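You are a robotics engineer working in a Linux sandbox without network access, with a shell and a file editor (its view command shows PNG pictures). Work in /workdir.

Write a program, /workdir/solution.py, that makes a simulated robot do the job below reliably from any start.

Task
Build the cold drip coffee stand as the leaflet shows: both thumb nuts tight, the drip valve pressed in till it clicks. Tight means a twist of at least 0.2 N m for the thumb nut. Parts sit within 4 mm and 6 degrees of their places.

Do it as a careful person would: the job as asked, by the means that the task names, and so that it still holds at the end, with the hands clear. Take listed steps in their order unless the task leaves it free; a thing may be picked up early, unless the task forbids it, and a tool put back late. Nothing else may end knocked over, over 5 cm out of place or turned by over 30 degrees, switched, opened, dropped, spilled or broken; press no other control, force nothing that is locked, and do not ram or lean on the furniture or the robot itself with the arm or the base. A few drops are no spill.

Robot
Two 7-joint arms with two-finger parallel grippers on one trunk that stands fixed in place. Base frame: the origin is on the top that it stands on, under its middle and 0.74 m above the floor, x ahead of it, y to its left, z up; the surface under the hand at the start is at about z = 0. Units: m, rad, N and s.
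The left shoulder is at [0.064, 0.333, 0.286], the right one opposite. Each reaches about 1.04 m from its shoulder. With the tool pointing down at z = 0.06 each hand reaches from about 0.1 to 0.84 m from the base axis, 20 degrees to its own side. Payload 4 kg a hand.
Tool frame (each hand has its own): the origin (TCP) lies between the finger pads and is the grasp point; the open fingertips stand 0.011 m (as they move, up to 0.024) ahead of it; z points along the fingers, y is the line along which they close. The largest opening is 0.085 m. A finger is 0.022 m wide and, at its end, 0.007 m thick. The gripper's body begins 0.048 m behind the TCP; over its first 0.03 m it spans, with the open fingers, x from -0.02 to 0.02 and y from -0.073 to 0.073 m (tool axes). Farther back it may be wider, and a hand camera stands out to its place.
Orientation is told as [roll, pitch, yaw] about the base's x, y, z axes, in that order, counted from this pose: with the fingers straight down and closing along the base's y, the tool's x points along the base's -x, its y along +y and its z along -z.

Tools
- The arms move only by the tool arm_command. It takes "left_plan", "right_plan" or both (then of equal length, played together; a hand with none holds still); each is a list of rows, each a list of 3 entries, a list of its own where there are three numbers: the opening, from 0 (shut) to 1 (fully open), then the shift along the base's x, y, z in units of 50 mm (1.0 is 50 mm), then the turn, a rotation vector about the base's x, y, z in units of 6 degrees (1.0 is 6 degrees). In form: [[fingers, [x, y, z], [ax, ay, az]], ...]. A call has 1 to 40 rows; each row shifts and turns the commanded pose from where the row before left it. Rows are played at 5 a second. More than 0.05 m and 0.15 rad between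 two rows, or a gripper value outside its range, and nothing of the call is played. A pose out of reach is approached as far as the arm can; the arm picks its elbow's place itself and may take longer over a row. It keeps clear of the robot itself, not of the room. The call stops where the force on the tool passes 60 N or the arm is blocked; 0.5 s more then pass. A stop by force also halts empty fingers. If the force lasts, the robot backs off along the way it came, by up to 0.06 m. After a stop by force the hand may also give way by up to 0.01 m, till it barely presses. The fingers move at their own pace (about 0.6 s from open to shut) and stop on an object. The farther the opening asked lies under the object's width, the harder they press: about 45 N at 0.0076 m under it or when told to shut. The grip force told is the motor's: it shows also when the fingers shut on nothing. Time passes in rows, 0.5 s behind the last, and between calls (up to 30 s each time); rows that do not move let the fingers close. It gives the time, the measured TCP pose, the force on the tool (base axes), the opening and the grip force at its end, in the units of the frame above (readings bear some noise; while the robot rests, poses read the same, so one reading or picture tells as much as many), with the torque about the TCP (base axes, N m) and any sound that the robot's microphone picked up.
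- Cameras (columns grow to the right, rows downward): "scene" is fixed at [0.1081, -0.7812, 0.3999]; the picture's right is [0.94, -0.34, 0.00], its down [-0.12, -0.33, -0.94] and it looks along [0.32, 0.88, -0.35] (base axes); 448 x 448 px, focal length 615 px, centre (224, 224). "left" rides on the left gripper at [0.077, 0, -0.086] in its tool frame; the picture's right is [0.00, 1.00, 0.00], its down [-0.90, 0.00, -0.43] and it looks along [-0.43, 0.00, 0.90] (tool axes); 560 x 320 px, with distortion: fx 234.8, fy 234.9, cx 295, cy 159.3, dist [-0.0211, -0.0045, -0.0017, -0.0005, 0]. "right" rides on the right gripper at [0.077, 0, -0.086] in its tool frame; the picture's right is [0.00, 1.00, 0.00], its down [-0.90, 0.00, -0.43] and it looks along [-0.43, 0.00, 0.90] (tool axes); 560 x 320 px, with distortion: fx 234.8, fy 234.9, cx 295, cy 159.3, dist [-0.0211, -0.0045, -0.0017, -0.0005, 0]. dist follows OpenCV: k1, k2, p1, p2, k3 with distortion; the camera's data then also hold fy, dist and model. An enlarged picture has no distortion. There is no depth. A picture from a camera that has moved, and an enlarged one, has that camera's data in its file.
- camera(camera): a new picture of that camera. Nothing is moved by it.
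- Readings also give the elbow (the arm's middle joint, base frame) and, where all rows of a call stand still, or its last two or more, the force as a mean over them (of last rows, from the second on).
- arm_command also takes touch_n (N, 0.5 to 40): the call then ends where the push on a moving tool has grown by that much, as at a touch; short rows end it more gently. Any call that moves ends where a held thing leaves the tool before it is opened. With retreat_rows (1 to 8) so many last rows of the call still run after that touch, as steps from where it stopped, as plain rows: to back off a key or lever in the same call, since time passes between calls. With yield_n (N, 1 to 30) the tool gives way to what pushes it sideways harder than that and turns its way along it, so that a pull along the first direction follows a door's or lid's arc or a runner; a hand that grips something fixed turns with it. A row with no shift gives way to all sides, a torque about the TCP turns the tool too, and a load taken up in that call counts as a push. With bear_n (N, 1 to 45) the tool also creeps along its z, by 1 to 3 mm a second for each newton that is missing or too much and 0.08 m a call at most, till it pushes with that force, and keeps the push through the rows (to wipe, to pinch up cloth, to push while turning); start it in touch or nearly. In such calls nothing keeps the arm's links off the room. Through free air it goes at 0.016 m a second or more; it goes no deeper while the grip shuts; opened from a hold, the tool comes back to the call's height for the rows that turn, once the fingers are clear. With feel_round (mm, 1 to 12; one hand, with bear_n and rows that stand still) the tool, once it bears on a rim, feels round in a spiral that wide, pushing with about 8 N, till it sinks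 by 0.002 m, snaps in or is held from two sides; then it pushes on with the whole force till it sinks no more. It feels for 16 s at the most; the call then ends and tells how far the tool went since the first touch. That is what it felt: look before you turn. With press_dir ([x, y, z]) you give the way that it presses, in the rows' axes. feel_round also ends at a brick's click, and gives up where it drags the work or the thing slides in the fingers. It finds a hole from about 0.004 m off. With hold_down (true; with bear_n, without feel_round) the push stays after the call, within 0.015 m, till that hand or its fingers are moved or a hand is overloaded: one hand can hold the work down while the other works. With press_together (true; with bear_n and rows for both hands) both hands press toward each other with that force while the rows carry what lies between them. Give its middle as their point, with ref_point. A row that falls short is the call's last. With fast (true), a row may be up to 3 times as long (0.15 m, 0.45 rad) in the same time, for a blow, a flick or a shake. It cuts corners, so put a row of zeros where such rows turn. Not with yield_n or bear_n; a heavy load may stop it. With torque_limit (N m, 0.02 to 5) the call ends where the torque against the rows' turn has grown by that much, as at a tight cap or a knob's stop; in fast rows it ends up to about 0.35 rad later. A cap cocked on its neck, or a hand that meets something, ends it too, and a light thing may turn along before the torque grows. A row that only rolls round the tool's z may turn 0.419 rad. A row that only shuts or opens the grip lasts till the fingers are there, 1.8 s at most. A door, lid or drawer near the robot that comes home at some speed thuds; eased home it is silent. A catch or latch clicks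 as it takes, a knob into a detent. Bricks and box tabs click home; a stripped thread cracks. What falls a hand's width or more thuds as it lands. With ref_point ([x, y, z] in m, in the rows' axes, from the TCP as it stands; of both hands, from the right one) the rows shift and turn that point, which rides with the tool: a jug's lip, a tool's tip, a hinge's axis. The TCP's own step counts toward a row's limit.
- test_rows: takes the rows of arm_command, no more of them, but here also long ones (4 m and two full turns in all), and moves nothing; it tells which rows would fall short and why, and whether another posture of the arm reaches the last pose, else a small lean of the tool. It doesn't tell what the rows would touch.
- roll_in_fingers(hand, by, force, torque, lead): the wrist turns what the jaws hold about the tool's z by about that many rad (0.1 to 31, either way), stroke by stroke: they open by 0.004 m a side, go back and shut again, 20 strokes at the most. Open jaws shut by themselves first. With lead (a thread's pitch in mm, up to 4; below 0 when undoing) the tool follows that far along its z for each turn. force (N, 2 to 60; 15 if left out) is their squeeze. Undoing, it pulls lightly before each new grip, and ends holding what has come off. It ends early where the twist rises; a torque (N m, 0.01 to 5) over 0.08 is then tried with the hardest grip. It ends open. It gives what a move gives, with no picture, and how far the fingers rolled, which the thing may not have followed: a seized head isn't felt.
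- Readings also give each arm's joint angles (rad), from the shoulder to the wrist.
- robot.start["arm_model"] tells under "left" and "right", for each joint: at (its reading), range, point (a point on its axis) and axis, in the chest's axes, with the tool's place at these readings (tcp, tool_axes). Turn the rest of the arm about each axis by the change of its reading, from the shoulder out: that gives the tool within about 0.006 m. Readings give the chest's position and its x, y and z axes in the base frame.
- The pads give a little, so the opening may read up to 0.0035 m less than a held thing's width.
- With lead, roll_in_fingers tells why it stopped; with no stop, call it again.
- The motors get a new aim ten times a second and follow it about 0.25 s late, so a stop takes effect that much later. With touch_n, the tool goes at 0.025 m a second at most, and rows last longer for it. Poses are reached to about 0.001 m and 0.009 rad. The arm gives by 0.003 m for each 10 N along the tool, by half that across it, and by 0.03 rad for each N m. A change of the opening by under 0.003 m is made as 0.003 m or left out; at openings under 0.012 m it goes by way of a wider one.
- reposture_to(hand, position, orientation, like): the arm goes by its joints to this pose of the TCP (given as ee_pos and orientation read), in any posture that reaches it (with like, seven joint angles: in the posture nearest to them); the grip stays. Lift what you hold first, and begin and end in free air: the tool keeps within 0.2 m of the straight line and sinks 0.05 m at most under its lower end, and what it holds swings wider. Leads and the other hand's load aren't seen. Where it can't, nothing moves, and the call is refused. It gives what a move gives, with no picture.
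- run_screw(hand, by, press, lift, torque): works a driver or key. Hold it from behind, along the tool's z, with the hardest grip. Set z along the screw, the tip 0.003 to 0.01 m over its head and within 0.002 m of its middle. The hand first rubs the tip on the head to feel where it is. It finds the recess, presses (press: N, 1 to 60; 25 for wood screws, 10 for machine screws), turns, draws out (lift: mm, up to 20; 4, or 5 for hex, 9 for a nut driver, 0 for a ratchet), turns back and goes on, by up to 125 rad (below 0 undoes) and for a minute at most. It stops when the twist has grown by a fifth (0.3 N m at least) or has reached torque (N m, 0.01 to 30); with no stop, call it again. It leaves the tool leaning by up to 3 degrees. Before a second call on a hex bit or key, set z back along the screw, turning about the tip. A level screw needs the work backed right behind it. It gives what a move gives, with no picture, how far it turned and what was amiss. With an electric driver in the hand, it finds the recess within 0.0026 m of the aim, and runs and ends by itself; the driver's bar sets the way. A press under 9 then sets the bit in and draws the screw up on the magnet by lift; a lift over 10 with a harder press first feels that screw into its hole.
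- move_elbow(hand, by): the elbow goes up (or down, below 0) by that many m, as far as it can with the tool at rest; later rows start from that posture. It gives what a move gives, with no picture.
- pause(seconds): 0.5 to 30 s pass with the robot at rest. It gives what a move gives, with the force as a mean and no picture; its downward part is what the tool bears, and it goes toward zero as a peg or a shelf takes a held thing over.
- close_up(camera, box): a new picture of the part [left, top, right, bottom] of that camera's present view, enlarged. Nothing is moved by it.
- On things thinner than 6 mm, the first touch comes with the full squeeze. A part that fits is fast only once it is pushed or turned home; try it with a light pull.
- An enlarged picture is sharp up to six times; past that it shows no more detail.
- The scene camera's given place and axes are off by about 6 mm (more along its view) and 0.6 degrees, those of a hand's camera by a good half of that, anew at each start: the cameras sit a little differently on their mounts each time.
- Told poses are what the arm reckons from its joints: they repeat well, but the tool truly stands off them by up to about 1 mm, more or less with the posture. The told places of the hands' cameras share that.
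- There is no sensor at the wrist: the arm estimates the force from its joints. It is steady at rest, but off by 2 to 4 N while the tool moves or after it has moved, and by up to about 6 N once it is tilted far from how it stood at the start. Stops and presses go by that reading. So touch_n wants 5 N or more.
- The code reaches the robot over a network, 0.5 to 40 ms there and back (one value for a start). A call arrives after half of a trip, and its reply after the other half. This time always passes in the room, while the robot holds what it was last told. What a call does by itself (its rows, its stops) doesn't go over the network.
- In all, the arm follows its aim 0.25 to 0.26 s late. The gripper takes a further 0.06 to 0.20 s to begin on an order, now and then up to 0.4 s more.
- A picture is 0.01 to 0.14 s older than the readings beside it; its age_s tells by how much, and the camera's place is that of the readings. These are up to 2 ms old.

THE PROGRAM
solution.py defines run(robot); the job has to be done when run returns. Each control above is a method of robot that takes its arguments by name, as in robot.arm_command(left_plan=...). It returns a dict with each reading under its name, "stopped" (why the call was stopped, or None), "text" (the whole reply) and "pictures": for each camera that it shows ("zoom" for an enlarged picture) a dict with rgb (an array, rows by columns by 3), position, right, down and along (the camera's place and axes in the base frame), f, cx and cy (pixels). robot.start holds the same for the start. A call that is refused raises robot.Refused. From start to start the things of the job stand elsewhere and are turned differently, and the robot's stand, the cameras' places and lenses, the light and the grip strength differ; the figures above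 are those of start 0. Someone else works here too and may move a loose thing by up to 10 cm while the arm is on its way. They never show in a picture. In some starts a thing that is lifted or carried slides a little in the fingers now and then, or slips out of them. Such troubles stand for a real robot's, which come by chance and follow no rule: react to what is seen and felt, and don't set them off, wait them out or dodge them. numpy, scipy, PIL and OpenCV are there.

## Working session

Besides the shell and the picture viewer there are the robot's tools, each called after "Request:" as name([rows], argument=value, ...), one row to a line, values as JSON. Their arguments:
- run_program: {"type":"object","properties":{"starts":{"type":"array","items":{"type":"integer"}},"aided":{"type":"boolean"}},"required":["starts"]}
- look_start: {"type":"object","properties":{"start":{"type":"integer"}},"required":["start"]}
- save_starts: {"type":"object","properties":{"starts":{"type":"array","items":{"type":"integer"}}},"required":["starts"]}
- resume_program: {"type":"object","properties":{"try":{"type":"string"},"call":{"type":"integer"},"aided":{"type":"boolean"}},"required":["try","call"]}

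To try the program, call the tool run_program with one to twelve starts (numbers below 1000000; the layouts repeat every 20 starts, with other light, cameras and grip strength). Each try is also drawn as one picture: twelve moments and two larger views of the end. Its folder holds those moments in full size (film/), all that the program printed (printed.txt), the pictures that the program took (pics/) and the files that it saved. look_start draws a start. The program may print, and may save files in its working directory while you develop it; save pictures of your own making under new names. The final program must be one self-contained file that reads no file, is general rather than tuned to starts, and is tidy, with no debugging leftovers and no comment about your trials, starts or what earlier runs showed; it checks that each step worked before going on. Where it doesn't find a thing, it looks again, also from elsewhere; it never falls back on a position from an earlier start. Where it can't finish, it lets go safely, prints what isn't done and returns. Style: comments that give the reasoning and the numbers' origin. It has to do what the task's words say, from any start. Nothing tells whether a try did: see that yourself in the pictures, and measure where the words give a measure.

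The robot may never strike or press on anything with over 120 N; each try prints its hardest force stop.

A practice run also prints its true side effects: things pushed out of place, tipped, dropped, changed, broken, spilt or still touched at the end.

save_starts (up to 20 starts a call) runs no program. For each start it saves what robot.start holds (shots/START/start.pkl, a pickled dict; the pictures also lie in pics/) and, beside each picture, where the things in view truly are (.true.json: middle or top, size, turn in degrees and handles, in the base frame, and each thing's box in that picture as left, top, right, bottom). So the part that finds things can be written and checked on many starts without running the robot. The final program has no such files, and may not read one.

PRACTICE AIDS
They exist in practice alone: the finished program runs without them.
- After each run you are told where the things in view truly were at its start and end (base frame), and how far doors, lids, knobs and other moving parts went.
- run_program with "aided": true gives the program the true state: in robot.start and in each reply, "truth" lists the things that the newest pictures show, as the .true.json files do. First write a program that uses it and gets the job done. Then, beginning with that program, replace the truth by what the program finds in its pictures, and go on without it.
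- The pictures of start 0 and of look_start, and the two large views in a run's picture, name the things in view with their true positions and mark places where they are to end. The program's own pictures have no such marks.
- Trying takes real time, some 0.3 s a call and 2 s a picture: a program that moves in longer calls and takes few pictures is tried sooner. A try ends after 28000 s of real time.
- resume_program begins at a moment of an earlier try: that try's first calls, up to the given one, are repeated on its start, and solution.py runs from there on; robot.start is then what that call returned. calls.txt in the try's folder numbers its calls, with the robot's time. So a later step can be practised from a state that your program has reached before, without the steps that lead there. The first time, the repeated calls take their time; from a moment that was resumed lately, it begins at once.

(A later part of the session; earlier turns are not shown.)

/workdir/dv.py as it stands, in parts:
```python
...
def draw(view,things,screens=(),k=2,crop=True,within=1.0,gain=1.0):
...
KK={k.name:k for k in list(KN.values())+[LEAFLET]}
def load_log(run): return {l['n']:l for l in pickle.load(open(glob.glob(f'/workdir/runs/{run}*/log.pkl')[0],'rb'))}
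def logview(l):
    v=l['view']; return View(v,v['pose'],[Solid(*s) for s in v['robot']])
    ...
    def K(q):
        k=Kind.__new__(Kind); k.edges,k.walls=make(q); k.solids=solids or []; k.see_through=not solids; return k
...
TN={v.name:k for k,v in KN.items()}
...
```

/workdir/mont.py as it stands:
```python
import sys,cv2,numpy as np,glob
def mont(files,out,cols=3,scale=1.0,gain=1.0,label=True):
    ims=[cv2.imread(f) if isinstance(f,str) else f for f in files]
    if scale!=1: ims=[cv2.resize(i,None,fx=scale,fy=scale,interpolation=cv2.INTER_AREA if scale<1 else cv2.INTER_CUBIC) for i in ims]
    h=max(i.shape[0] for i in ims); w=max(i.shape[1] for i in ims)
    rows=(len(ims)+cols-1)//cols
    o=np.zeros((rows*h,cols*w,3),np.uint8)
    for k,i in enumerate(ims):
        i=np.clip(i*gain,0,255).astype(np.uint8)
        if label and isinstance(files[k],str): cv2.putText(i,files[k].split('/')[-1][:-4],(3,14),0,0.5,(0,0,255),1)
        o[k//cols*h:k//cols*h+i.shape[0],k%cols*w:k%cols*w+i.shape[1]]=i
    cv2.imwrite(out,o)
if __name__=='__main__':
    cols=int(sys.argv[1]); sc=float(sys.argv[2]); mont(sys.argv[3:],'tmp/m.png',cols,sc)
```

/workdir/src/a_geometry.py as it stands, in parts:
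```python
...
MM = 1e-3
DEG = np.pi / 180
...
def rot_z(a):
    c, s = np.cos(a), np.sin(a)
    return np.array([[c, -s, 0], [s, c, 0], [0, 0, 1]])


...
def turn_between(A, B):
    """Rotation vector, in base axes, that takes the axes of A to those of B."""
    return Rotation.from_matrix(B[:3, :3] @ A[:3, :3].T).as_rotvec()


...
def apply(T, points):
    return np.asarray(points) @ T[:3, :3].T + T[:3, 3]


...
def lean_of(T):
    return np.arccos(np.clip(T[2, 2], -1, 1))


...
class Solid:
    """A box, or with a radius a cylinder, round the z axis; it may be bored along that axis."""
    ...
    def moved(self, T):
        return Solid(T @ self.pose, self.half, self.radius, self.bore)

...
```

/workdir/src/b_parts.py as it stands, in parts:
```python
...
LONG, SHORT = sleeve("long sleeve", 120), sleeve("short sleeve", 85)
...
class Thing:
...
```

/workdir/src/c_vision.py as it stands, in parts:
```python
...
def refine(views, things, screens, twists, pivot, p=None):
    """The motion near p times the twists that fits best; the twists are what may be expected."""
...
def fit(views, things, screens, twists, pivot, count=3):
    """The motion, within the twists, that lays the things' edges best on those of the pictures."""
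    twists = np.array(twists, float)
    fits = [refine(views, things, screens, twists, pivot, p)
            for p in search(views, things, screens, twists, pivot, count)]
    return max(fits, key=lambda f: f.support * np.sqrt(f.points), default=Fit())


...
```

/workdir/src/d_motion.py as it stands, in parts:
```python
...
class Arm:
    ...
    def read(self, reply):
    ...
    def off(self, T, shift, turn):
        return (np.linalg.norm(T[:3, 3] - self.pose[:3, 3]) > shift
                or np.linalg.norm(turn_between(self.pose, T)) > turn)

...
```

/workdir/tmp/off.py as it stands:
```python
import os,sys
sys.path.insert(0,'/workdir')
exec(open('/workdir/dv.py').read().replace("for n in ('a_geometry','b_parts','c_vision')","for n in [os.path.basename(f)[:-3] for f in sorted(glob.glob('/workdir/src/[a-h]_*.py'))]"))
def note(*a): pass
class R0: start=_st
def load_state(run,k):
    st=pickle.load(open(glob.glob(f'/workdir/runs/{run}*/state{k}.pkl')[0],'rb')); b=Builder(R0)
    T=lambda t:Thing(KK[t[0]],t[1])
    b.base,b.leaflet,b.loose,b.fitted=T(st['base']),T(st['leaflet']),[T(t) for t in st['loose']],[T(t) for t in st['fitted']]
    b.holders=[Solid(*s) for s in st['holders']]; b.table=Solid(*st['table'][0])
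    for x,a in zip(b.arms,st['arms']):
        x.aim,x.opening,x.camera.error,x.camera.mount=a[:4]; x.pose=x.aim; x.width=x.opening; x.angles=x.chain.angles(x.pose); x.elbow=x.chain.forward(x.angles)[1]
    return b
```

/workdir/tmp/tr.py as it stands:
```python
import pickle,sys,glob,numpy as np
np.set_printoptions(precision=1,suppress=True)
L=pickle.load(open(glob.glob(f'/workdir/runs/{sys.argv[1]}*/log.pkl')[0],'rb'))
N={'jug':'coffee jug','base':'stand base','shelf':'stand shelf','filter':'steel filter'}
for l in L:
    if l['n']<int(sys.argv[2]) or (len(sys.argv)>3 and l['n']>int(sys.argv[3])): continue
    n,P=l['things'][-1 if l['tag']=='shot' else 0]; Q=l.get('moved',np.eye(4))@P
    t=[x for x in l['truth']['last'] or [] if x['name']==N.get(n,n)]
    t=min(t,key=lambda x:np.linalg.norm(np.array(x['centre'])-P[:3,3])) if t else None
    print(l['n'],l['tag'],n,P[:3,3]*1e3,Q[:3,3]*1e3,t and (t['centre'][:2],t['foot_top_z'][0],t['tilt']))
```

View /workdir/tmp/m.png

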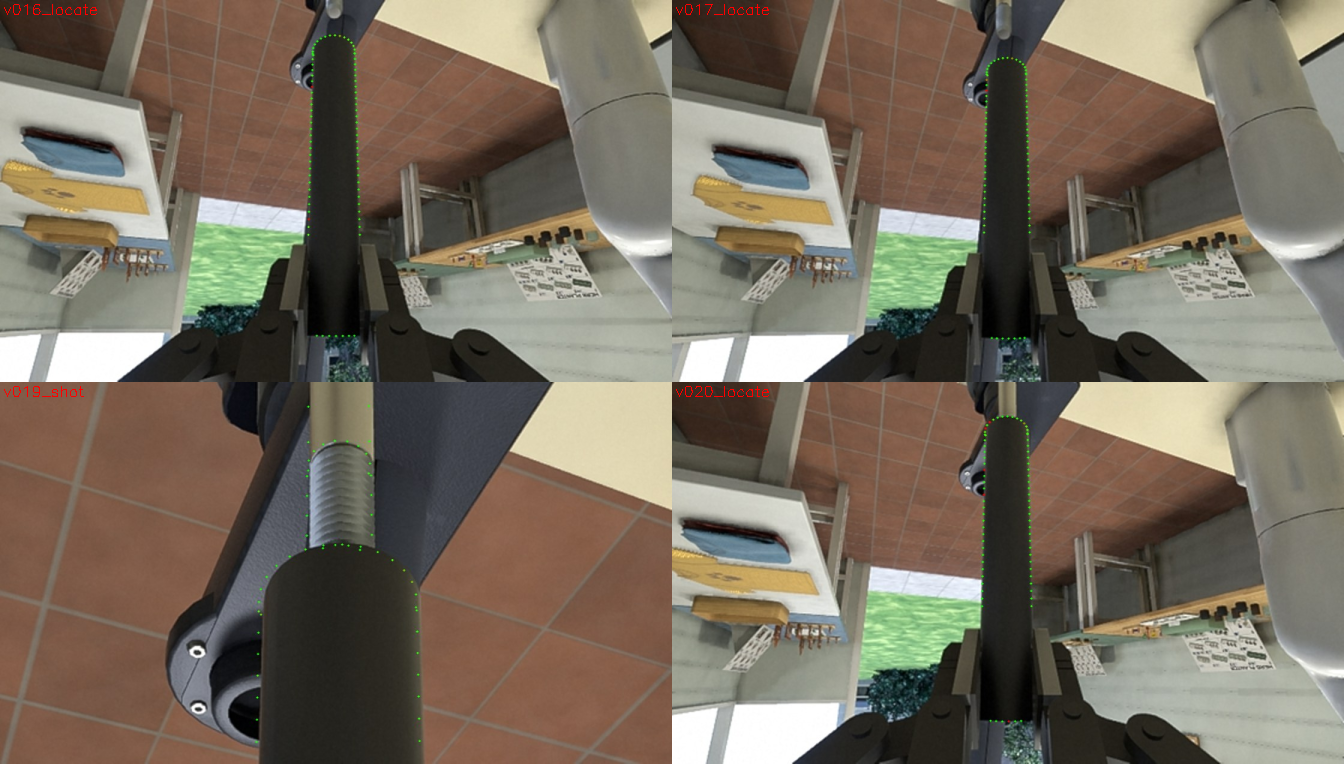

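```bash
cd /workdir; cat dv.py | head -70; python3 mont.py 2 1.0 runs/030_start40/v016* runs/030_start40/v017*
```

```text
import glob,pickle,sys,time
exec(''.join(open(f'/workdir/src/{n}.py').read() for n in ('a_geometry','b_parts','c_vision')))
from mont import mont
np.set_printoptions(precision=3,suppress=True,linewidth=160)
KN={'stand base':BASE,'long sleeve':LONG,'short sleeve':SHORT,'stand shelf':SHELF,'coffee jug':JUG,'grounds cup':CUP,'water tank':TANK,'steel filter':FILTER,'cup lid':CUP_LID,'tank lid':TANK_LID,'thumb nut':NUT,'drip valve':VALVE}
def truth_things(tr):
    return [Thing(KN[t['name']],standing(*t['centre'][:2],t['foot_top_z'][0],t['yaw']*DEG)) for t in tr if t['name'] in KN]
def load_run(s): return pickle.load(open(sorted(glob.glob(f'/workdir/runs/01?_start{s}/data.pkl')+glob.glob(f'/workdir/runs/009_start{s}/data.pkl'))[-1],'rb'))
def draw(view,things,screens=(),k=2,crop=True,within=1.0,gain=1.0):
    im=cv2.resize(np.clip(view.rgb[...,::-1]*gain,0,255).astype(np.uint8),None,fx=k,fy=k,interpolation=cv2.INTER_CUBIC)
    m=Match(view,things,screens,within*MM)
    uv=view.project(m.points)
    for p,q,c in zip(uv,m.found,m.clear):
        cv2.circle(im,tuple(np.round(((p+0.5)*k-0.5)*16).astype(int)),12,(0,int(255*min(1,c*1.5)),int(255*(1-c))),-1,cv2.LINE_AA,4)
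    if crop and len(uv):
        a=np.maximum(((uv.min(0)-12)*k).astype(int),0); b=((uv.max(0)+12)*k).astype(int)
        im=im[a[1]:b[1],a[0]:b[0]]
    return np.ascontiguousarray(im)
def views_of(d,hand,tags):
    xs=[x for x in d['data'] if x['hand']==hand]
    mounts=[inverse(x['pose'])@camera_frame(x['pic']) for x in xs]
    M=frame([0.077,0,-0.086],Rotation.from_matrix([m[:3,:3] for m in mounts]).mean().as_matrix())
    out=[]
    for x in xs:
        if x['tag'] in tags:
            pic=dict(x['pic'])
            if 'dist' in pic:
                K=np.array([[pic['f'],0,pic['cx']],[0,pic['f'],pic['cy']],[0,0,1]])
                pic['rgb']=cv2.undistort(pic['rgb'],K,np.array(pic['dist']))
            tool=frame(x['pose'][:3,3],camera_frame(pic)[:3,:3]@M[:3,:3].T)
            out.append(View(pic,tool@M,robot_solids(hand,tool,x['angles']))); out[-1].tag=x['tag']; out[-1].name=hand
    return out,M
def plot(sets,lims,size=700,labels=None):
    im=np.full((size,size,3),255,np.uint8)
    def px(p): return ((p[:,0]-lims[0])/(lims[1]-lims[0])*size).astype(int),(size-(p[:,1]-lims[2])/(lims[3]-lims[2])*size).astype(int)
    for t in np.arange(-4,4,0.5):
        x,y=px(np.array([[t,t]])); cv2.line(im,(x[0],0),(x[0],size),(220,220,220)); cv2.line(im,(0,y[0]),(size,y[0]),(220,220,220))
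        cv2.putText(im,str(t),(x[0],size-3),0,0.4,(0,0,0)); cv2.putText(im,str(t),(2,y[0]),0,0.4,(0,0,0))
    for p,c in sets:
        for x,y in zip(*px(p)): cv2.circle(im,(int(x),int(y)),2,c,-1)
    return im

_st=pickle.load(open('/workdir/shots/0/start.pkl','rb'))
CH={h:Chain(_st,h) for h in HANDS}
def robot_solids(hand,tool,angles,width=0.085):
    front=[s.moved(tool) for s in finger_solids(width)+[s for s in hand_solids(width) if s.high[2]>-0.07]]
    c=CH[hand]; el=c.forward(angles)[1]; wr=tool[:3,3]-c.hand*tool[:3,2]
    return front+[bar(c.shoulder/MM,el/MM,radius=55),bar(el/MM,wr/MM,radius=50),cylinder(52,0,335,60,330),cylinder(52,0,335,60,-330),cylinder(50,0,135)]
def calibrate(views,base,screens):
    ms=[]
    for v in views:
        f=fit([v],[base],screens,np.vstack([on_table(8*MM,2*DEG),[0,0,5*MM,0,0,0]]),base.pose[:3,3])
        ms.append(Match(v,[Thing(base.kind,f.moved@base.pose)],screens,0.8*MM))
        ms[-1].points=apply(inverse(f.moved),ms[-1].points)
    n=len(views); c=base.pose[:3,3]
    def res(p):
        E=motion(p[:6],np.zeros(3)); B=motion(np.array([p[6],p[7],0,0,0,p[8]]),c)
        return np.concatenate([m.residuals(motion(np.r_[p[9+3*i:12+3*i],0,0,0],c)@B,m.view.pose@E) for i,m in enumerate(ms)])
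    p,err=solve(res,np.concatenate([m.share for m in ms]),np.r_[[3*MM]*3,[0.35*DEG]*3,10*MM,10*MM,3*DEG,[0.15*MM]*(3*n)],8)
    return p,err,ms,res(p)
def calibrated(s,tags=('wide','zoom','cal')):
    import os
    d=load_run(s); th=truth_things(d['truth']); out=[]
    fn=f'/workdir/tmp/cal_{s}.pkl'; E=pickle.load(open(fn,'rb')) if os.path.exists(fn) else {}
    for hand in HANDS:
        if hand not in E: E[hand]=motion(calibrate(views_of(d,hand,('cal',))[0],th[0],solids_of(th[1:]))[0][:6],np.zeros(3))
        vs=views_of(d,hand,tags)[0]
        for v in vs: v.pose=v.pose@E[hand]
        out+=vs
    pickle.dump(E,open(fn,'wb'))
```

```bash
cd /workdir; sed -n 70,140p dv.py; cat > tmp/a1.py <<'E'
exec(open('/workdir/tmp/off.py').read())
L={l['n']:l for l in load_log('030_start40')}
for n in (16,17):
    l=L[n]; v=logview(l); T=l['tool']; P=l['things'][0][1]
    x,y,z=T[:3,:3].T; none=np.zeros(3)
    ways=np.array([np.r_[x*MM,none],np.r_[z*MM,none],np.r_[none,y*0.7*DEG]]); across=np.r_[0.4*MM*y,none]
    piv=T[:3,3]+0.012*z; sc=[Solid(*s) for s in l['screens']]
    near=refine([v],[Thing(LONG,P)],sc,np.vstack([0.6*ways,across]),piv)
    far=fit([v],[Thing(LONG,P)],sc,np.vstack([9*ways,across]),piv)
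    print(n,v.f,v.size)
    for f in (near,far): print(f.support,f.points,(apply(f.moved,piv)-piv)@T[:3,:3]/MM,turn_between(np.eye(4),f.moved)@T[:3,:3]/DEG,f.errors*1e3)
    ims=[draw(v,[Thing(LONG,f.moved@P)],sc,k=3,gain=2.0) for f in (near,far)]
    for i,im in enumerate(ims): cv2.imwrite(f'tmp/x{n}_{i}.png',im)
E
python3 tmp/a1.py; python3 mont.py 4 1.0 tmp/x16_0.png tmp/x16_1.png tmp/x17_0.png tmp/x17_1.png
```

```text
    pickle.dump(E,open(fn,'wb'))
    return out,th

KK={k.name:k for k in list(KN.values())+[LEAFLET]}
def load_log(run): return {l['n']:l for l in pickle.load(open(glob.glob(f'/workdir/runs/{run}*/log.pkl')[0],'rb'))}
def logview(l):
    v=l['view']; return View(v,v['pose'],[Solid(*s) for s in v['robot']])
def logthings(l,moved=False): return [Thing(KK[n],(l['moved'] if moved else np.eye(4))@p) for n,p in l['things']]
def over(view,edges,pose,k=4,centre=None,half=(70,60),gain=1.0,col=(0,0,255)):
    """edges: list of edge arrays in the frame pose"""
    P=apply(pose,np.vstack(edges)[:,:3]); uv=view.project(P)
    c=uv.mean(0) if centre is None else view.project(np.array(centre)[None])[0]
    M=np.array([[k,0,k*(half[0]-c[0])],[0,k,k*(half[1]-c[1])]],float)
    im=cv2.warpAffine(np.clip(view.rgb[...,::-1]*gain,0,255).astype(np.uint8),M,(2*half[0]*k,2*half[1]*k),flags=cv2.INTER_CUBIC)
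    for p in uv@M[:,:2].T+M[:,2]: cv2.circle(im,tuple(np.round(p*16).astype(int)),22,col,-1,cv2.LINE_AA,4)
    return im

def measure(make,q0,prior,obs,pose_sd=(0.4,0.4,0.4),rounds=3,within=1.0,solids=None):
    """make(q)->(edges,walls); obs: list of (view,pose,screens)"""
    q=np.array(q0,float); n=len(q); poses=[o[1] for o in obs]
    def K(q):
        k=Kind.__new__(Kind); k.edges,k.walls=make(q); k.solids=solids or []; k.see_through=not solids; return k
    def pts(q,v,P):
        rows=K(q).contour(apply(inverse(P),v.pose[:3,3])); return rows
    off=np.zeros((len(obs),3))
    for it in range(rounds):
        A=[];b=[];sup=[]
        for i,(v,P0,scr) in enumerate(obs):
            P=shifted(P0,off[i]*MM); rows=pts(q,v,P); eid=np.concatenate([[k]*len(r) for k,r in enumerate(rows)]); R=np.vstack(rows)
            X=apply(P,R[:,:3]); T=R[:,3:]@P[:3,:3].T
            al=(v.project(X+1e-4*T)-v.project(X))/1e-4
            ok=v.shows(X,scr,[s.moved(P) for s in solids or []])&(np.linalg.norm(al,axis=1)>0.15*v.scale(X))
            nr=unit(al)[:,::-1]*[1,-1]
            if ok.sum()<5: continue
            f,c=v.edges_near(X[ok],nr[ok],within*MM*(1 if it<rounds-1 else 0.6)); uv=v.project(X[ok])
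            r=((uv-f)*nr[ok]).sum(1); J=np.zeros((ok.sum(),n+3*len(obs)))
            for k in range(n):
                d=np.zeros(n); d[k]=1e-4; R2=np.vstack(pts(q+d,v,P))
                if len(R2)==len(R): J[:,k]=((v.project(apply(P,R2[ok,:3]))-uv)*nr[ok]).sum(1)/1e-4
            for k in range(3): J[:,n+3*i+k]=((v.project(X[ok]+np.eye(3)[k]*1e-6)-uv)*nr[ok]).sum(1)/1e-3
            w=c/np.hypot(0.4,0.2*MM*v.scale(X[ok])); w=w*np.sqrt(np.minimum(1,6/np.bincount(eid[ok])[eid[ok]])/(1+(w*r/1.5)**2))
            A.append(J*w[:,None]); b.append(r*w); sup.append(np.c_[eid[ok],c])
        A=np.vstack(A); b=np.concatenate(b); sd=np.r_[prior,np.tile(pose_sd,len(obs))]; x0=np.r_[q-q0,off.ravel()]
        C=np.linalg.inv(A.T@A+np.diag(1/sd**2)); dx=-C@(A.T@b+x0/sd**2); q=q+dx[:n]; off+=dx[n:].reshape(-1,3)
    s=np.vstack(sup)
    print('q',q,'\nerr',np.sqrt(np.diag(C))[:n],'\nclear per edge',np.array([s[s[:,0]==k,1].mean() if (s[:,0]==k).any() else 0 for k in range(int(s[:,0].max())+1)]),'\noff mean',off.mean(0),'sd',off.std(0))
    return q,[shifted(o[1],d*MM) for o,d in zip(obs,off)]
def prof(pts): return [(a[0],a[1],b[0],b[1],0) for a,b in zip(pts,pts[1:])]
TN={v.name:k for k,v in KN.items()}
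def true_obs(run,name,tags=('locate','in_hand'),maxtilt=0):
    out=[]
    for fn in sorted(glob.glob(f'/workdir/runs/{run}*/log.pkl')):
      for l in pickle.load(open(fn,'rb')):
        if l['tag'] in tags and l['things'][0][0]==name:
            P=l['things'][0][1]; t=[x for x in l['truth']['last'] or [] if x['name']==TN[name]]
            if not t: continue
            t=min(t,key=lambda x:np.linalg.norm(np.array(x['centre'])-P[:3,3]))
            if t['tilt']>maxtilt: continue
            Q=standing(*t['centre'][:2],t['foot_top_z'][0],yaw_of(l['moved']@P))
            out.append((logview(l),Q,[Solid(*s) for s in l['screens']])); out[-1][0].n=(fn.split('/')[-2],l['n'])
    return outTraceback (most recent call last):
  File "/workdir/tmp/a1.py", line 2, in <module>
    L={l['n']:l for l in load_log('030_start40')}
       ~^^^^^
TypeError: 'int' object is not subscriptable
[ WARN:0@0.009] global loadsave.cpp:275 findDecoder imread_('tmp/x16_0.png'): can't open/read file: check file path/integrity
[ WARN:0@0.009] global loadsave.cpp:275 findDecoder imread_('tmp/x16_1.png'): can't open/read file: check file path/integrity
[ WARN:0@0.009] global loadsave.cpp:275 findDecoder imread_('tmp/x17_0.png'): can't open/read file: check file path/integrity
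[ WARN:0@0.009] global loadsave.cpp:275 findDecoder imread_('tmp/x17_1.png'): can't open/read file: check file path/integrity
Traceback (most recent call last):
  File "/workdir/mont.py", line 14, in <module>
    cols=int(sys.argv[1]); sc=float(sys.argv[2]); mont(sys.argv[3:],'tmp/m.png',cols,sc)
                                                  ~~~~^^^^^^^^^^^^^^^^^^^^^^^^^^^^^^^^^^
  File "/workdir/mont.py", line 5, in mont
    h=max(i.shape[0] for i in ims); w=max(i.shape[1] for i in ims)
  File "/workdir/mont.py", line 5, in <genexpr>
    h=max(i.shape[0] for i in ims); w=max(i.shape[1] for i in ims)
          ^^^^^^^
AttributeError: 'NoneType' object has no attribute 'shape'
```

View /workdir/tmp/m.png

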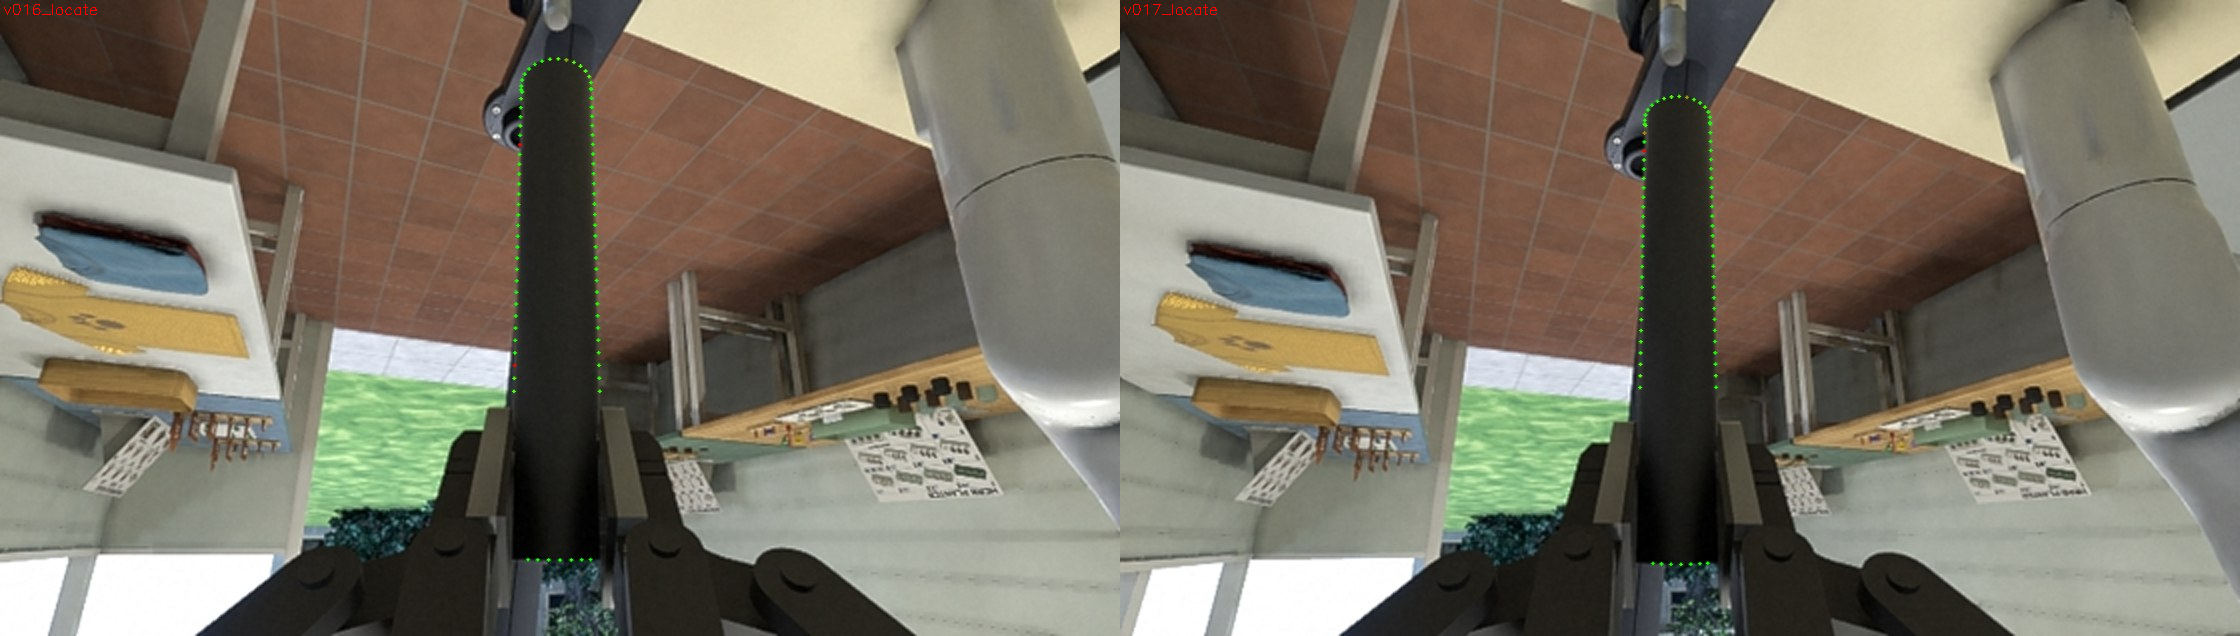

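```bash
cd /workdir; sed -i "s/L={l\['n'\]:l for l in load_log('030_start40')}/L=load_log('030_start40')/" tmp/a1.py; python3 tmp/a1.py; python3 mont.py 4 0.8 tmp/x16_0.png tmp/x16_1.png tmp/x17_0.png tmp/x17_1.png
```

```text
16 276.5 [560 318]
0.8501533889010633 81 [ 0.02  -0.267  0.198] [ 0.     0.021 -0.   ] [0.316 0.363 4.935 0.099]
0.8618986531232276 87 [ 1.376 -0.299 -1.477] [-0.    -1.226  0.   ] [ 0.854  0.87  12.52   0.099]
17 257.6 [560 318]
0.7910359081425432 81 [ 0.    -0.064  0.074] [0.    0.043 0.   ] [0.32  0.364 4.979 0.113]
0.8618335761776988 77 [-4.088  0.037  4.602] [-0.     3.779  0.   ] [ 2.084  2.35  34.667  0.106]
```

View /workdir/tmp/m.png

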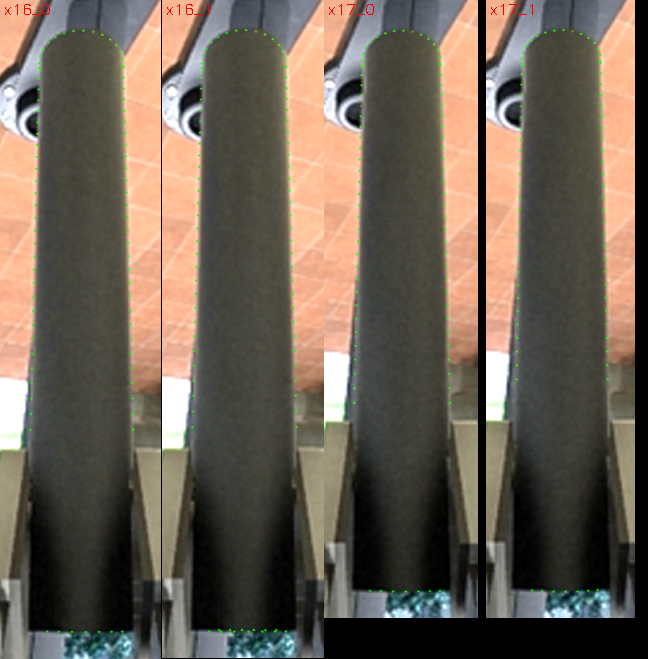

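```bash
cd /workdir; cat > tmp/a2.py <<'E'
exec(open('/workdir/tmp/off.py').read())
import re
np.set_printoptions(precision=1,suppress=True)
for s in range(40,52):
    try: L=load_log(f'030_start{s}')
    except Exception as e: print(s,e); continue
    notes=open(f'/workdir/runs/030_start{s}/notes.txt').read()
    held=[int(n) for n in re.findall(r'#(\d+) held',notes)]
    prev=None
    for n in held:
        l=L[n]; name,P=l['things'][0]; K=KK[name]; Q=l['moved']@P; T=l['tool']
        t=[x for x in l['truth']['last'] or [] if x['name']==TN[name]]
        if not t: continue
        c=apply(Q,[0,0,K.height/2])
        t=min(t,key=lambda x:np.linalg.norm(np.array(x['centre'])-c))
        C=np.array(t['centre']); rel=(C-T[:3,3])@T[:3,:3]/MM
        h=rot_z(np.arctan2(T[1,1],T[0,1])-np.pi/2)
        err=(c-C)@h/MM; corr=(c-apply(P,[0,0,K.height/2]))@h/MM; w=(turn_between(P,Q)@h/DEG)[1]
        if prev and prev[0]==name and n-prev[1]<6:
            d=(T[:3,:3]@(rel-prev[2]))@h
            if np.linalg.norm(d)>1.8 or abs(w)>1 or np.linalg.norm(corr)>1.5 or abs(t['tilt']-prev[3])>1:
                print(s,n,name,'true slide',d,'tilt',prev[3],t['tilt'],'| corr',corr,round(w,1),'| err',err,'lean',round(lean_of(Q)/DEG,1), 'tooltilt',round(np.arccos(-T[2,2])/DEG))
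        prev=(name,n,rel,t['tilt'])
E
python3 tmp/a2.py
```

```text
40 17 long sleeve true slide [-0.1 -0.   0.2] tilt 0 0 | corr [ 3.3  0.  -0.1] 3.8 | err [ 4.1 -0.8 -0.3] lean 3.7 tooltilt 45
40 20 long sleeve true slide [-0.  -0.8 -0.3] tilt 0 3 | corr [-0.3  0.   0.1] 0.2 | err [3.9 0.1 0.3] lean 0.5 tooltilt 49
40 43 long sleeve true slide [-1.9 -0.3  0.5] tilt 3 3 | corr [-1.1 -0.1 -0.3] 0.6 | err [ 4.2 -0.4  0.2] lean 0.8 tooltilt 50
40 70 long sleeve true slide [ 1.1  0.5 -0.4] tilt 3 5 | corr [1.2 0.1 0. ] -0.5 | err [ 4.4 -0.6  1.1] lean 0.5 tooltilt 51
40 124 long sleeve true slide [ 0.5 -0.3 -0.5] tilt 3 6 | corr [1.7 0.  0. ] -0.8 | err [ 4.8 -0.6  0.9] lean 0.7 tooltilt 52
43 35 shelf true slide [-0.9  1.8  0.2] tilt 0 0 | corr [-0.  -0.1 -0. ] -0.3 | err [ 0.7 -0.6  0.2] lean 0.3 tooltilt 0
43 121 thumb nut true slide [0.8 1.5 3.8] tilt 0 0 | corr [-0.1  0.1  0.3] -0.1 | err [ 0.3 -0.8 -0. ] lean 0.1 tooltilt 0
44 7 long sleeve true slide [ 0.1  0.1 -0.1] tilt 0 4 | corr [ 0.1 -0.1  0. ] -0.1 | err [ 4.6  0.4 -0.1] lean 0.2 tooltilt 49
44 22 long sleeve true slide [-1.  -0.1 -0. ] tilt 4 2 | corr [-1.9  0.1 -0.1] 1.3 | err [ 3.4  0.9 -0.3] lean 1.4 tooltilt 49
44 26 long sleeve true slide [ 1.8  0.1 -0.9] tilt 2 0 | corr [-0.3 -0.2 -0.1] 0.1 | err [0.7 0.3 0.2] lean 0.2 tooltilt 45
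44 39 jug true slide [-0.   0.8 -0. ] tilt 0 0 | corr [-1.5  0.2  5.3] -5.1 | err [-2.3  0.1  5.5] lean 5.2 tooltilt 50
44 42 jug true slide [-0.2 -0.2  0.2] tilt 0 5 | corr [-0.1 -0.  -0.1] 0.1 | err [-1.7  0.3  5.3] lean 0.4 tooltilt 45
44 43 jug true slide [0.3 0.1 0.3] tilt 5 5 | corr [ 1.2 -0.2 -5.5] 1.8 | err [-0.7 -0.  -0.5] lean 2.1 tooltilt 45
44 102 short sleeve true slide [1.9 0.3 0.3] tilt 0 0 | corr [-0.1 -0.1  0. ] -0.1 | err [0.2 0.5 0.4] lean 0.3 tooltilt 45
44 168 drip valve true slide [ 0.6 -0.  -0.1] tilt 2 2 | corr [ 3.2  0.1 -0.6] -2.6 | err [ 1.4 -0.1 -0.3] lean 2.4 tooltilt 20
46 28 jug true slide [ 0.5 -0.8 -0.6] tilt 0 0 | corr [ 0.6 -0.   1.1] 2.0 | err [ 0.1 -0.1  1.4] lean 1.8 tooltilt 50
46 31 jug true slide [ 0.1 -0.1  0.3] tilt 0 2 | corr [ 0.2  0.  -0.2] -0.2 | err [0.1 0.  1. ] lean 0.2 tooltilt 52
46 48 grounds cup true slide [-0.6 -0.9 -6.2] tilt 0 0 | corr [-0.2  0.2 -5.3] 0.1 | err [0.3 0.3 0.1] lean 0.1 tooltilt 0
47 16 long sleeve true slide [-0.7  1.7 -0.4] tilt 0 0 | corr [ 0.1  0.1 -0.1] -0.1 | err [-0.2 -0.5  0.1] lean 0.2 tooltilt 45
47 35 shelf true slide [-1.3 -0.1 -3.2] tilt 0 4 | corr [-0.4  0.1 -3. ] 4.0 | err [ 1.3 -0.8 -0.2] lean 3.5 tooltilt 0
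47 36 shelf true slide [ 1.4 -0.2  0.5] tilt 4 1 | corr [-0.1  0.1 -0. ] -0.0 | err [-0.1 -0.5 -0.7] lean 0.2 tooltilt 4
47 121 thumb nut true slide [3.4 0.3 6. ] tilt 1 2 | corr [ 0.  -0.2  0.2] -0.0 | err [ 0.3  0.4 -0.3] lean 0.0 tooltilt 0
49 17 long sleeve true slide [-0.8 -0.1  0.6] tilt 2 5 | corr [-0.  -0.  -0.1] 0.1 | err [ 5.9 -0.   0. ] lean 0.2 tooltilt 49
49 83 long sleeve true slide [0.4 0.2 0.7] tilt 3 3 | corr [-1.5 -0.1  0.2] -1.2 | err [ 2.3 -0.5 -0.6] lean 0.8 tooltilt 51
50 6 long sleeve true slide [ 0.6 -0.5 -0.4] tilt 0 0 | corr [ 2.1  0.3 -0.2] 1.9 | err [ 0.8 -0.1 -0.1] lean 1.8 tooltilt 45
50 7 long sleeve true slide [0.1 0.6 0.4] tilt 0 2 | corr [-0.  -0.1 -0.1] 0.0 | err [ 0.7 -0.8 -0.5] lean 0.2 tooltilt 47
51 10 long sleeve true slide [ 2.3 -0.1  3.8] tilt 1 3 | corr [ 4.1  0.6 -8.6] -2.1 | err [ 2.2  0.4 13.1] lean 2.7 tooltilt 44
51 11 long sleeve true slide [ 0.1  0.2 -0. ] tilt 3 3 | corr [  2.7   0.1 -14.5] 4.1 | err [ 4.9  0.3 -1.4] lean 1.9 tooltilt 43
51 39 shelf true slide [-0.1  0.6 -3. ] tilt 0 4 | corr [ 0.2  0.2 -3.5] 4.0 | err [ 0.5 -0.4 -0.7] lean 4.3 tooltilt 0
51 40 shelf true slide [-0.5 -0.9 -0.1] tilt 4 0 | corr [ 0.1 -0.  -0.1] 0.1 | err [ 1.2  0.4 -0.7] lean 0.1 tooltilt 4
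51 114 thumb nut true slide [ 1.5 -0.4  5.2] tilt 0 0 | corr [ 0.1 -0.1  0.1] -0.0 | err [ 0.7 -0.2  0.2] lean 0.0 tooltilt 0
51 133 thumb nut true slide [-0.7  0.4  3.9] tilt 0 2 | corr [ 0.1 -0.1  0.3] -0.1 | err [ 0.8 -0.5 -0.4] lean 0.1 tooltilt 0
```

```bash
cd /workdir; grep -n "trouble\|RETRY" runs/030_start42/notes.txt | cut -c1-120; awk '/STEP shelf/{c++} c==1' runs/030_start42/notes.txt | grep -v "posture\|TEXT\| now " | cut -c1-130 | head -75
```

```text
152:  RETRY shelf 121.27
159:  RETRY shelf 121.37
166:  RETRY shelf 121.55
173:  RETRY shelf 121.52
180:  RETRY shelf 121.53
187:  RETRY shelf 121.53
188:[195] trouble the shelf does not go into its place
226:[239] trouble the grounds cup is not where it was
[135] STEP shelf True right 0.00 0.68
  #30 locate shelf: sup 0.84 n 224 shift [0.68 0.76 0.  ] turn [0.   0.   0.25]
  lower 127.73 False [   0.11   -0.26 -128.18] [ 0.4  2.  -0.9]
  #31 locate shelf: sup 0.75 n 164 shift [ 0.49 -0.07  0.  ] turn [0.   0.   0.06]
  grip 56.10 [0.2 1.4 0. ]
  #32 held shelf: sup 0.79 n 148 shift [-0.13  0.03 -0.64] turn [ 0.   -0.22 -0.  ]
  #33 locate base+: sup 0.91 n 22 shift [ 0.04 -0.17  0.  ] turn [ 0.   -0.   -0.03]
  #34 locate base: sup 0.73 n 130 shift [ 0.23  0.01 -0.15] turn [-0.13 -0.06 -0.02]
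  #35 held shelf: sup 0.85 n 148 shift [ 0.14  0.07 -0.14] turn [-0.   -0.24 -0.  ]
  #36 held shelf: sup 0.87 n 148 shift [-0.03 -0.03 -0.05] turn [ 0.   -0.05 -0.  ]
  #37 locate base: sup 0.73 n 65 shift [-6.38 -0.33  0.  ] turn [0.   0.   0.37]
  lower 9.47 True [ 0.23 -0.46 -4.93] [1.1 1.  1.1]
  lower 5.07 True [ 0.13 -0.56  0.1 ] [0.8 0.9 1. ]
  #39 held shelf: sup 0.83 n 148 shift [-0.1   0.01 -0.01] turn [ 0.  -0.2 -0. ]
  seat 121.27 [ 0.18 -0.77]
  RETRY shelf 121.27
  #40 held shelf: sup 0.84 n 148 shift [0.08 0.07 0.02] turn [-0.  -0.2 -0. ]
  #41 locate base: sup 0.81 n 58 shift [ 0.    0.33 -0.01] turn [ 0.02  0.01 -0.01]
  lower 10.10 True [ 0.49 -0.49 -4.82] [-0.2  0.8 -1.2]
  lower 5.20 True [ 0.59 -0.49  0.  ] [-0.2  0.6  1.4]
  #43 held shelf: sup 0.82 n 148 shift [-0.14 -0.02  0.04] turn [-0.  -0.2 -0. ]
  seat 121.37 [ 0.63 -0.61]
  RETRY shelf 121.37
  #44 held shelf: sup 0.83 n 148 shift [ 0.11 -0.03 -0.02] turn [-0.   -0.06 -0.  ]
  #45 locate base: sup 0.81 n 58 shift [-0.15 -0.22 -0.  ] turn [ 0.01  0.02 -0.04]
  lower 9.74 True [ 0.45  0.04 -4.69] [0.5 1.5 0.5]
  lower 5.34 True [0.45 0.14 0.  ] [0.3 1.4 1. ]
  #47 held shelf: sup 0.80 n 148 shift [-0.32  0.02  0.06] turn [-0.   -0.19 -0.  ]
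  seat 121.55 [ 0.65 -0.1 ]
  RETRY shelf 121.55
  #48 held shelf: sup 0.81 n 148 shift [ 0.23  0.02 -0.03] turn [-0.   -0.06 -0.  ]
  #49 locate base: sup 0.82 n 59 shift [ 0.17 -0.04  0.  ] turn [-0.   -0.    0.05]
  lower 9.43 True [ 0.38 -0.41 -4.65] [ 1.5  0.9 -0.1]
  lower 5.23 True [ 0.38 -0.31  0.  ] [0.3 0.4 0.4]
  #51 held shelf: sup 0.80 n 147 shift [-0.26  0.    0.09] turn [-0.   -0.31 -0.  ]
  seat 121.52 [ 0.62 -0.34]
  RETRY shelf 121.52
  #52 held shelf: sup 0.82 n 146 shift [ 0.09 -0.04  0.02] turn [-0.   -0.23 -0.  ]
  #53 locate base: sup 0.82 n 58 shift [ 0.43 -0.07 -0.  ] turn [-0.   -0.02 -0.07]
  lower 9.89 True [ 0.19  0.38 -4.44] [1.  1.  0.6]
  lower 5.59 True [ 0.09  0.38 -0.1 ] [0.9 0.5 1.2]
  #55 held shelf: sup 0.81 n 146 shift [ 0.02  0.08 -0.05] turn [-0.   -0.17 -0.  ]
  seat 121.53 [0.01 0.06]
  RETRY shelf 121.53
  #56 held shelf: sup 0.83 n 146 shift [ 0.05 -0.05 -0.03] turn [-0.   -0.07 -0.  ]
  #57 locate base: sup 0.79 n 58 shift [-0.12 -0.12  0.  ] turn [-0.    0.01 -0.07]
  lower 9.59 True [ 0.08  0.54 -4.62] [1.  0.8 0.9]
  lower 5.49 True [0.08 0.64 0.  ] [ 0.2  1.2 -0.3]
  #59 held shelf: sup 0.82 n 146 shift [-0.01 -0.01  0.01] turn [-0.   -0.09 -0.  ]
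  seat 121.53 [-0.02  0.42]
  RETRY shelf 121.53
[195] trouble the shelf does not go into its place
```

```bash
cd /workdir; python3 tmp/tr.py 030_start42 33 42; python3 mont.py 2 0.7 runs/030_start42/v034* runs/030_start42/v036* runs/030_start42/v037* runs/030_start42/v041*
```

```text
33 locate base [321.6 -58.9  -0. ] [321.5 -58.7   0. ] ([0.321, -0.059], 0.0, 0)
34 locate base [321.5 -58.7  -0. ] [320.9 -58.2  -0.2] ([0.321, -0.059], 0.0, 0)
35 locate shelf [291.6 -62.7 318.4] [291.4 -62.8 318.3] ([0.292, -0.063], 0.319, 0)
36 locate shelf [321.9 -59.2 288.1] [321.9 -59.2 288. ] ([0.322, -0.059], 0.288, 1)
37 locate base [321.3 -58.7  -0. ] [327.6 -57.6  -0. ] ([0.321, -0.059], 0.0, 0)
38 shot shelf [327.8 -58.4 267.5] [327.8 -58.4 267.5] ([0.328, -0.058], 0.267, 1)
39 locate shelf [327.7 -58.4 263.2] [327.7 -58.4 263.3] ([0.328, -0.058], 0.264, 0)
40 locate shelf [328.2 -57.9 278.9] [328.1 -58.  279. ] ([0.328, -0.057], 0.279, 0)
41 locate base [327.6 -57.6  -0. ] [327.6 -58.   -0. ] ([0.321, -0.059], 0.0, 0)
42 shot shelf [327.9 -58.5 268.1] [327.9 -58.5 268.1] ([0.328, -0.058], 0.268, 0)
```

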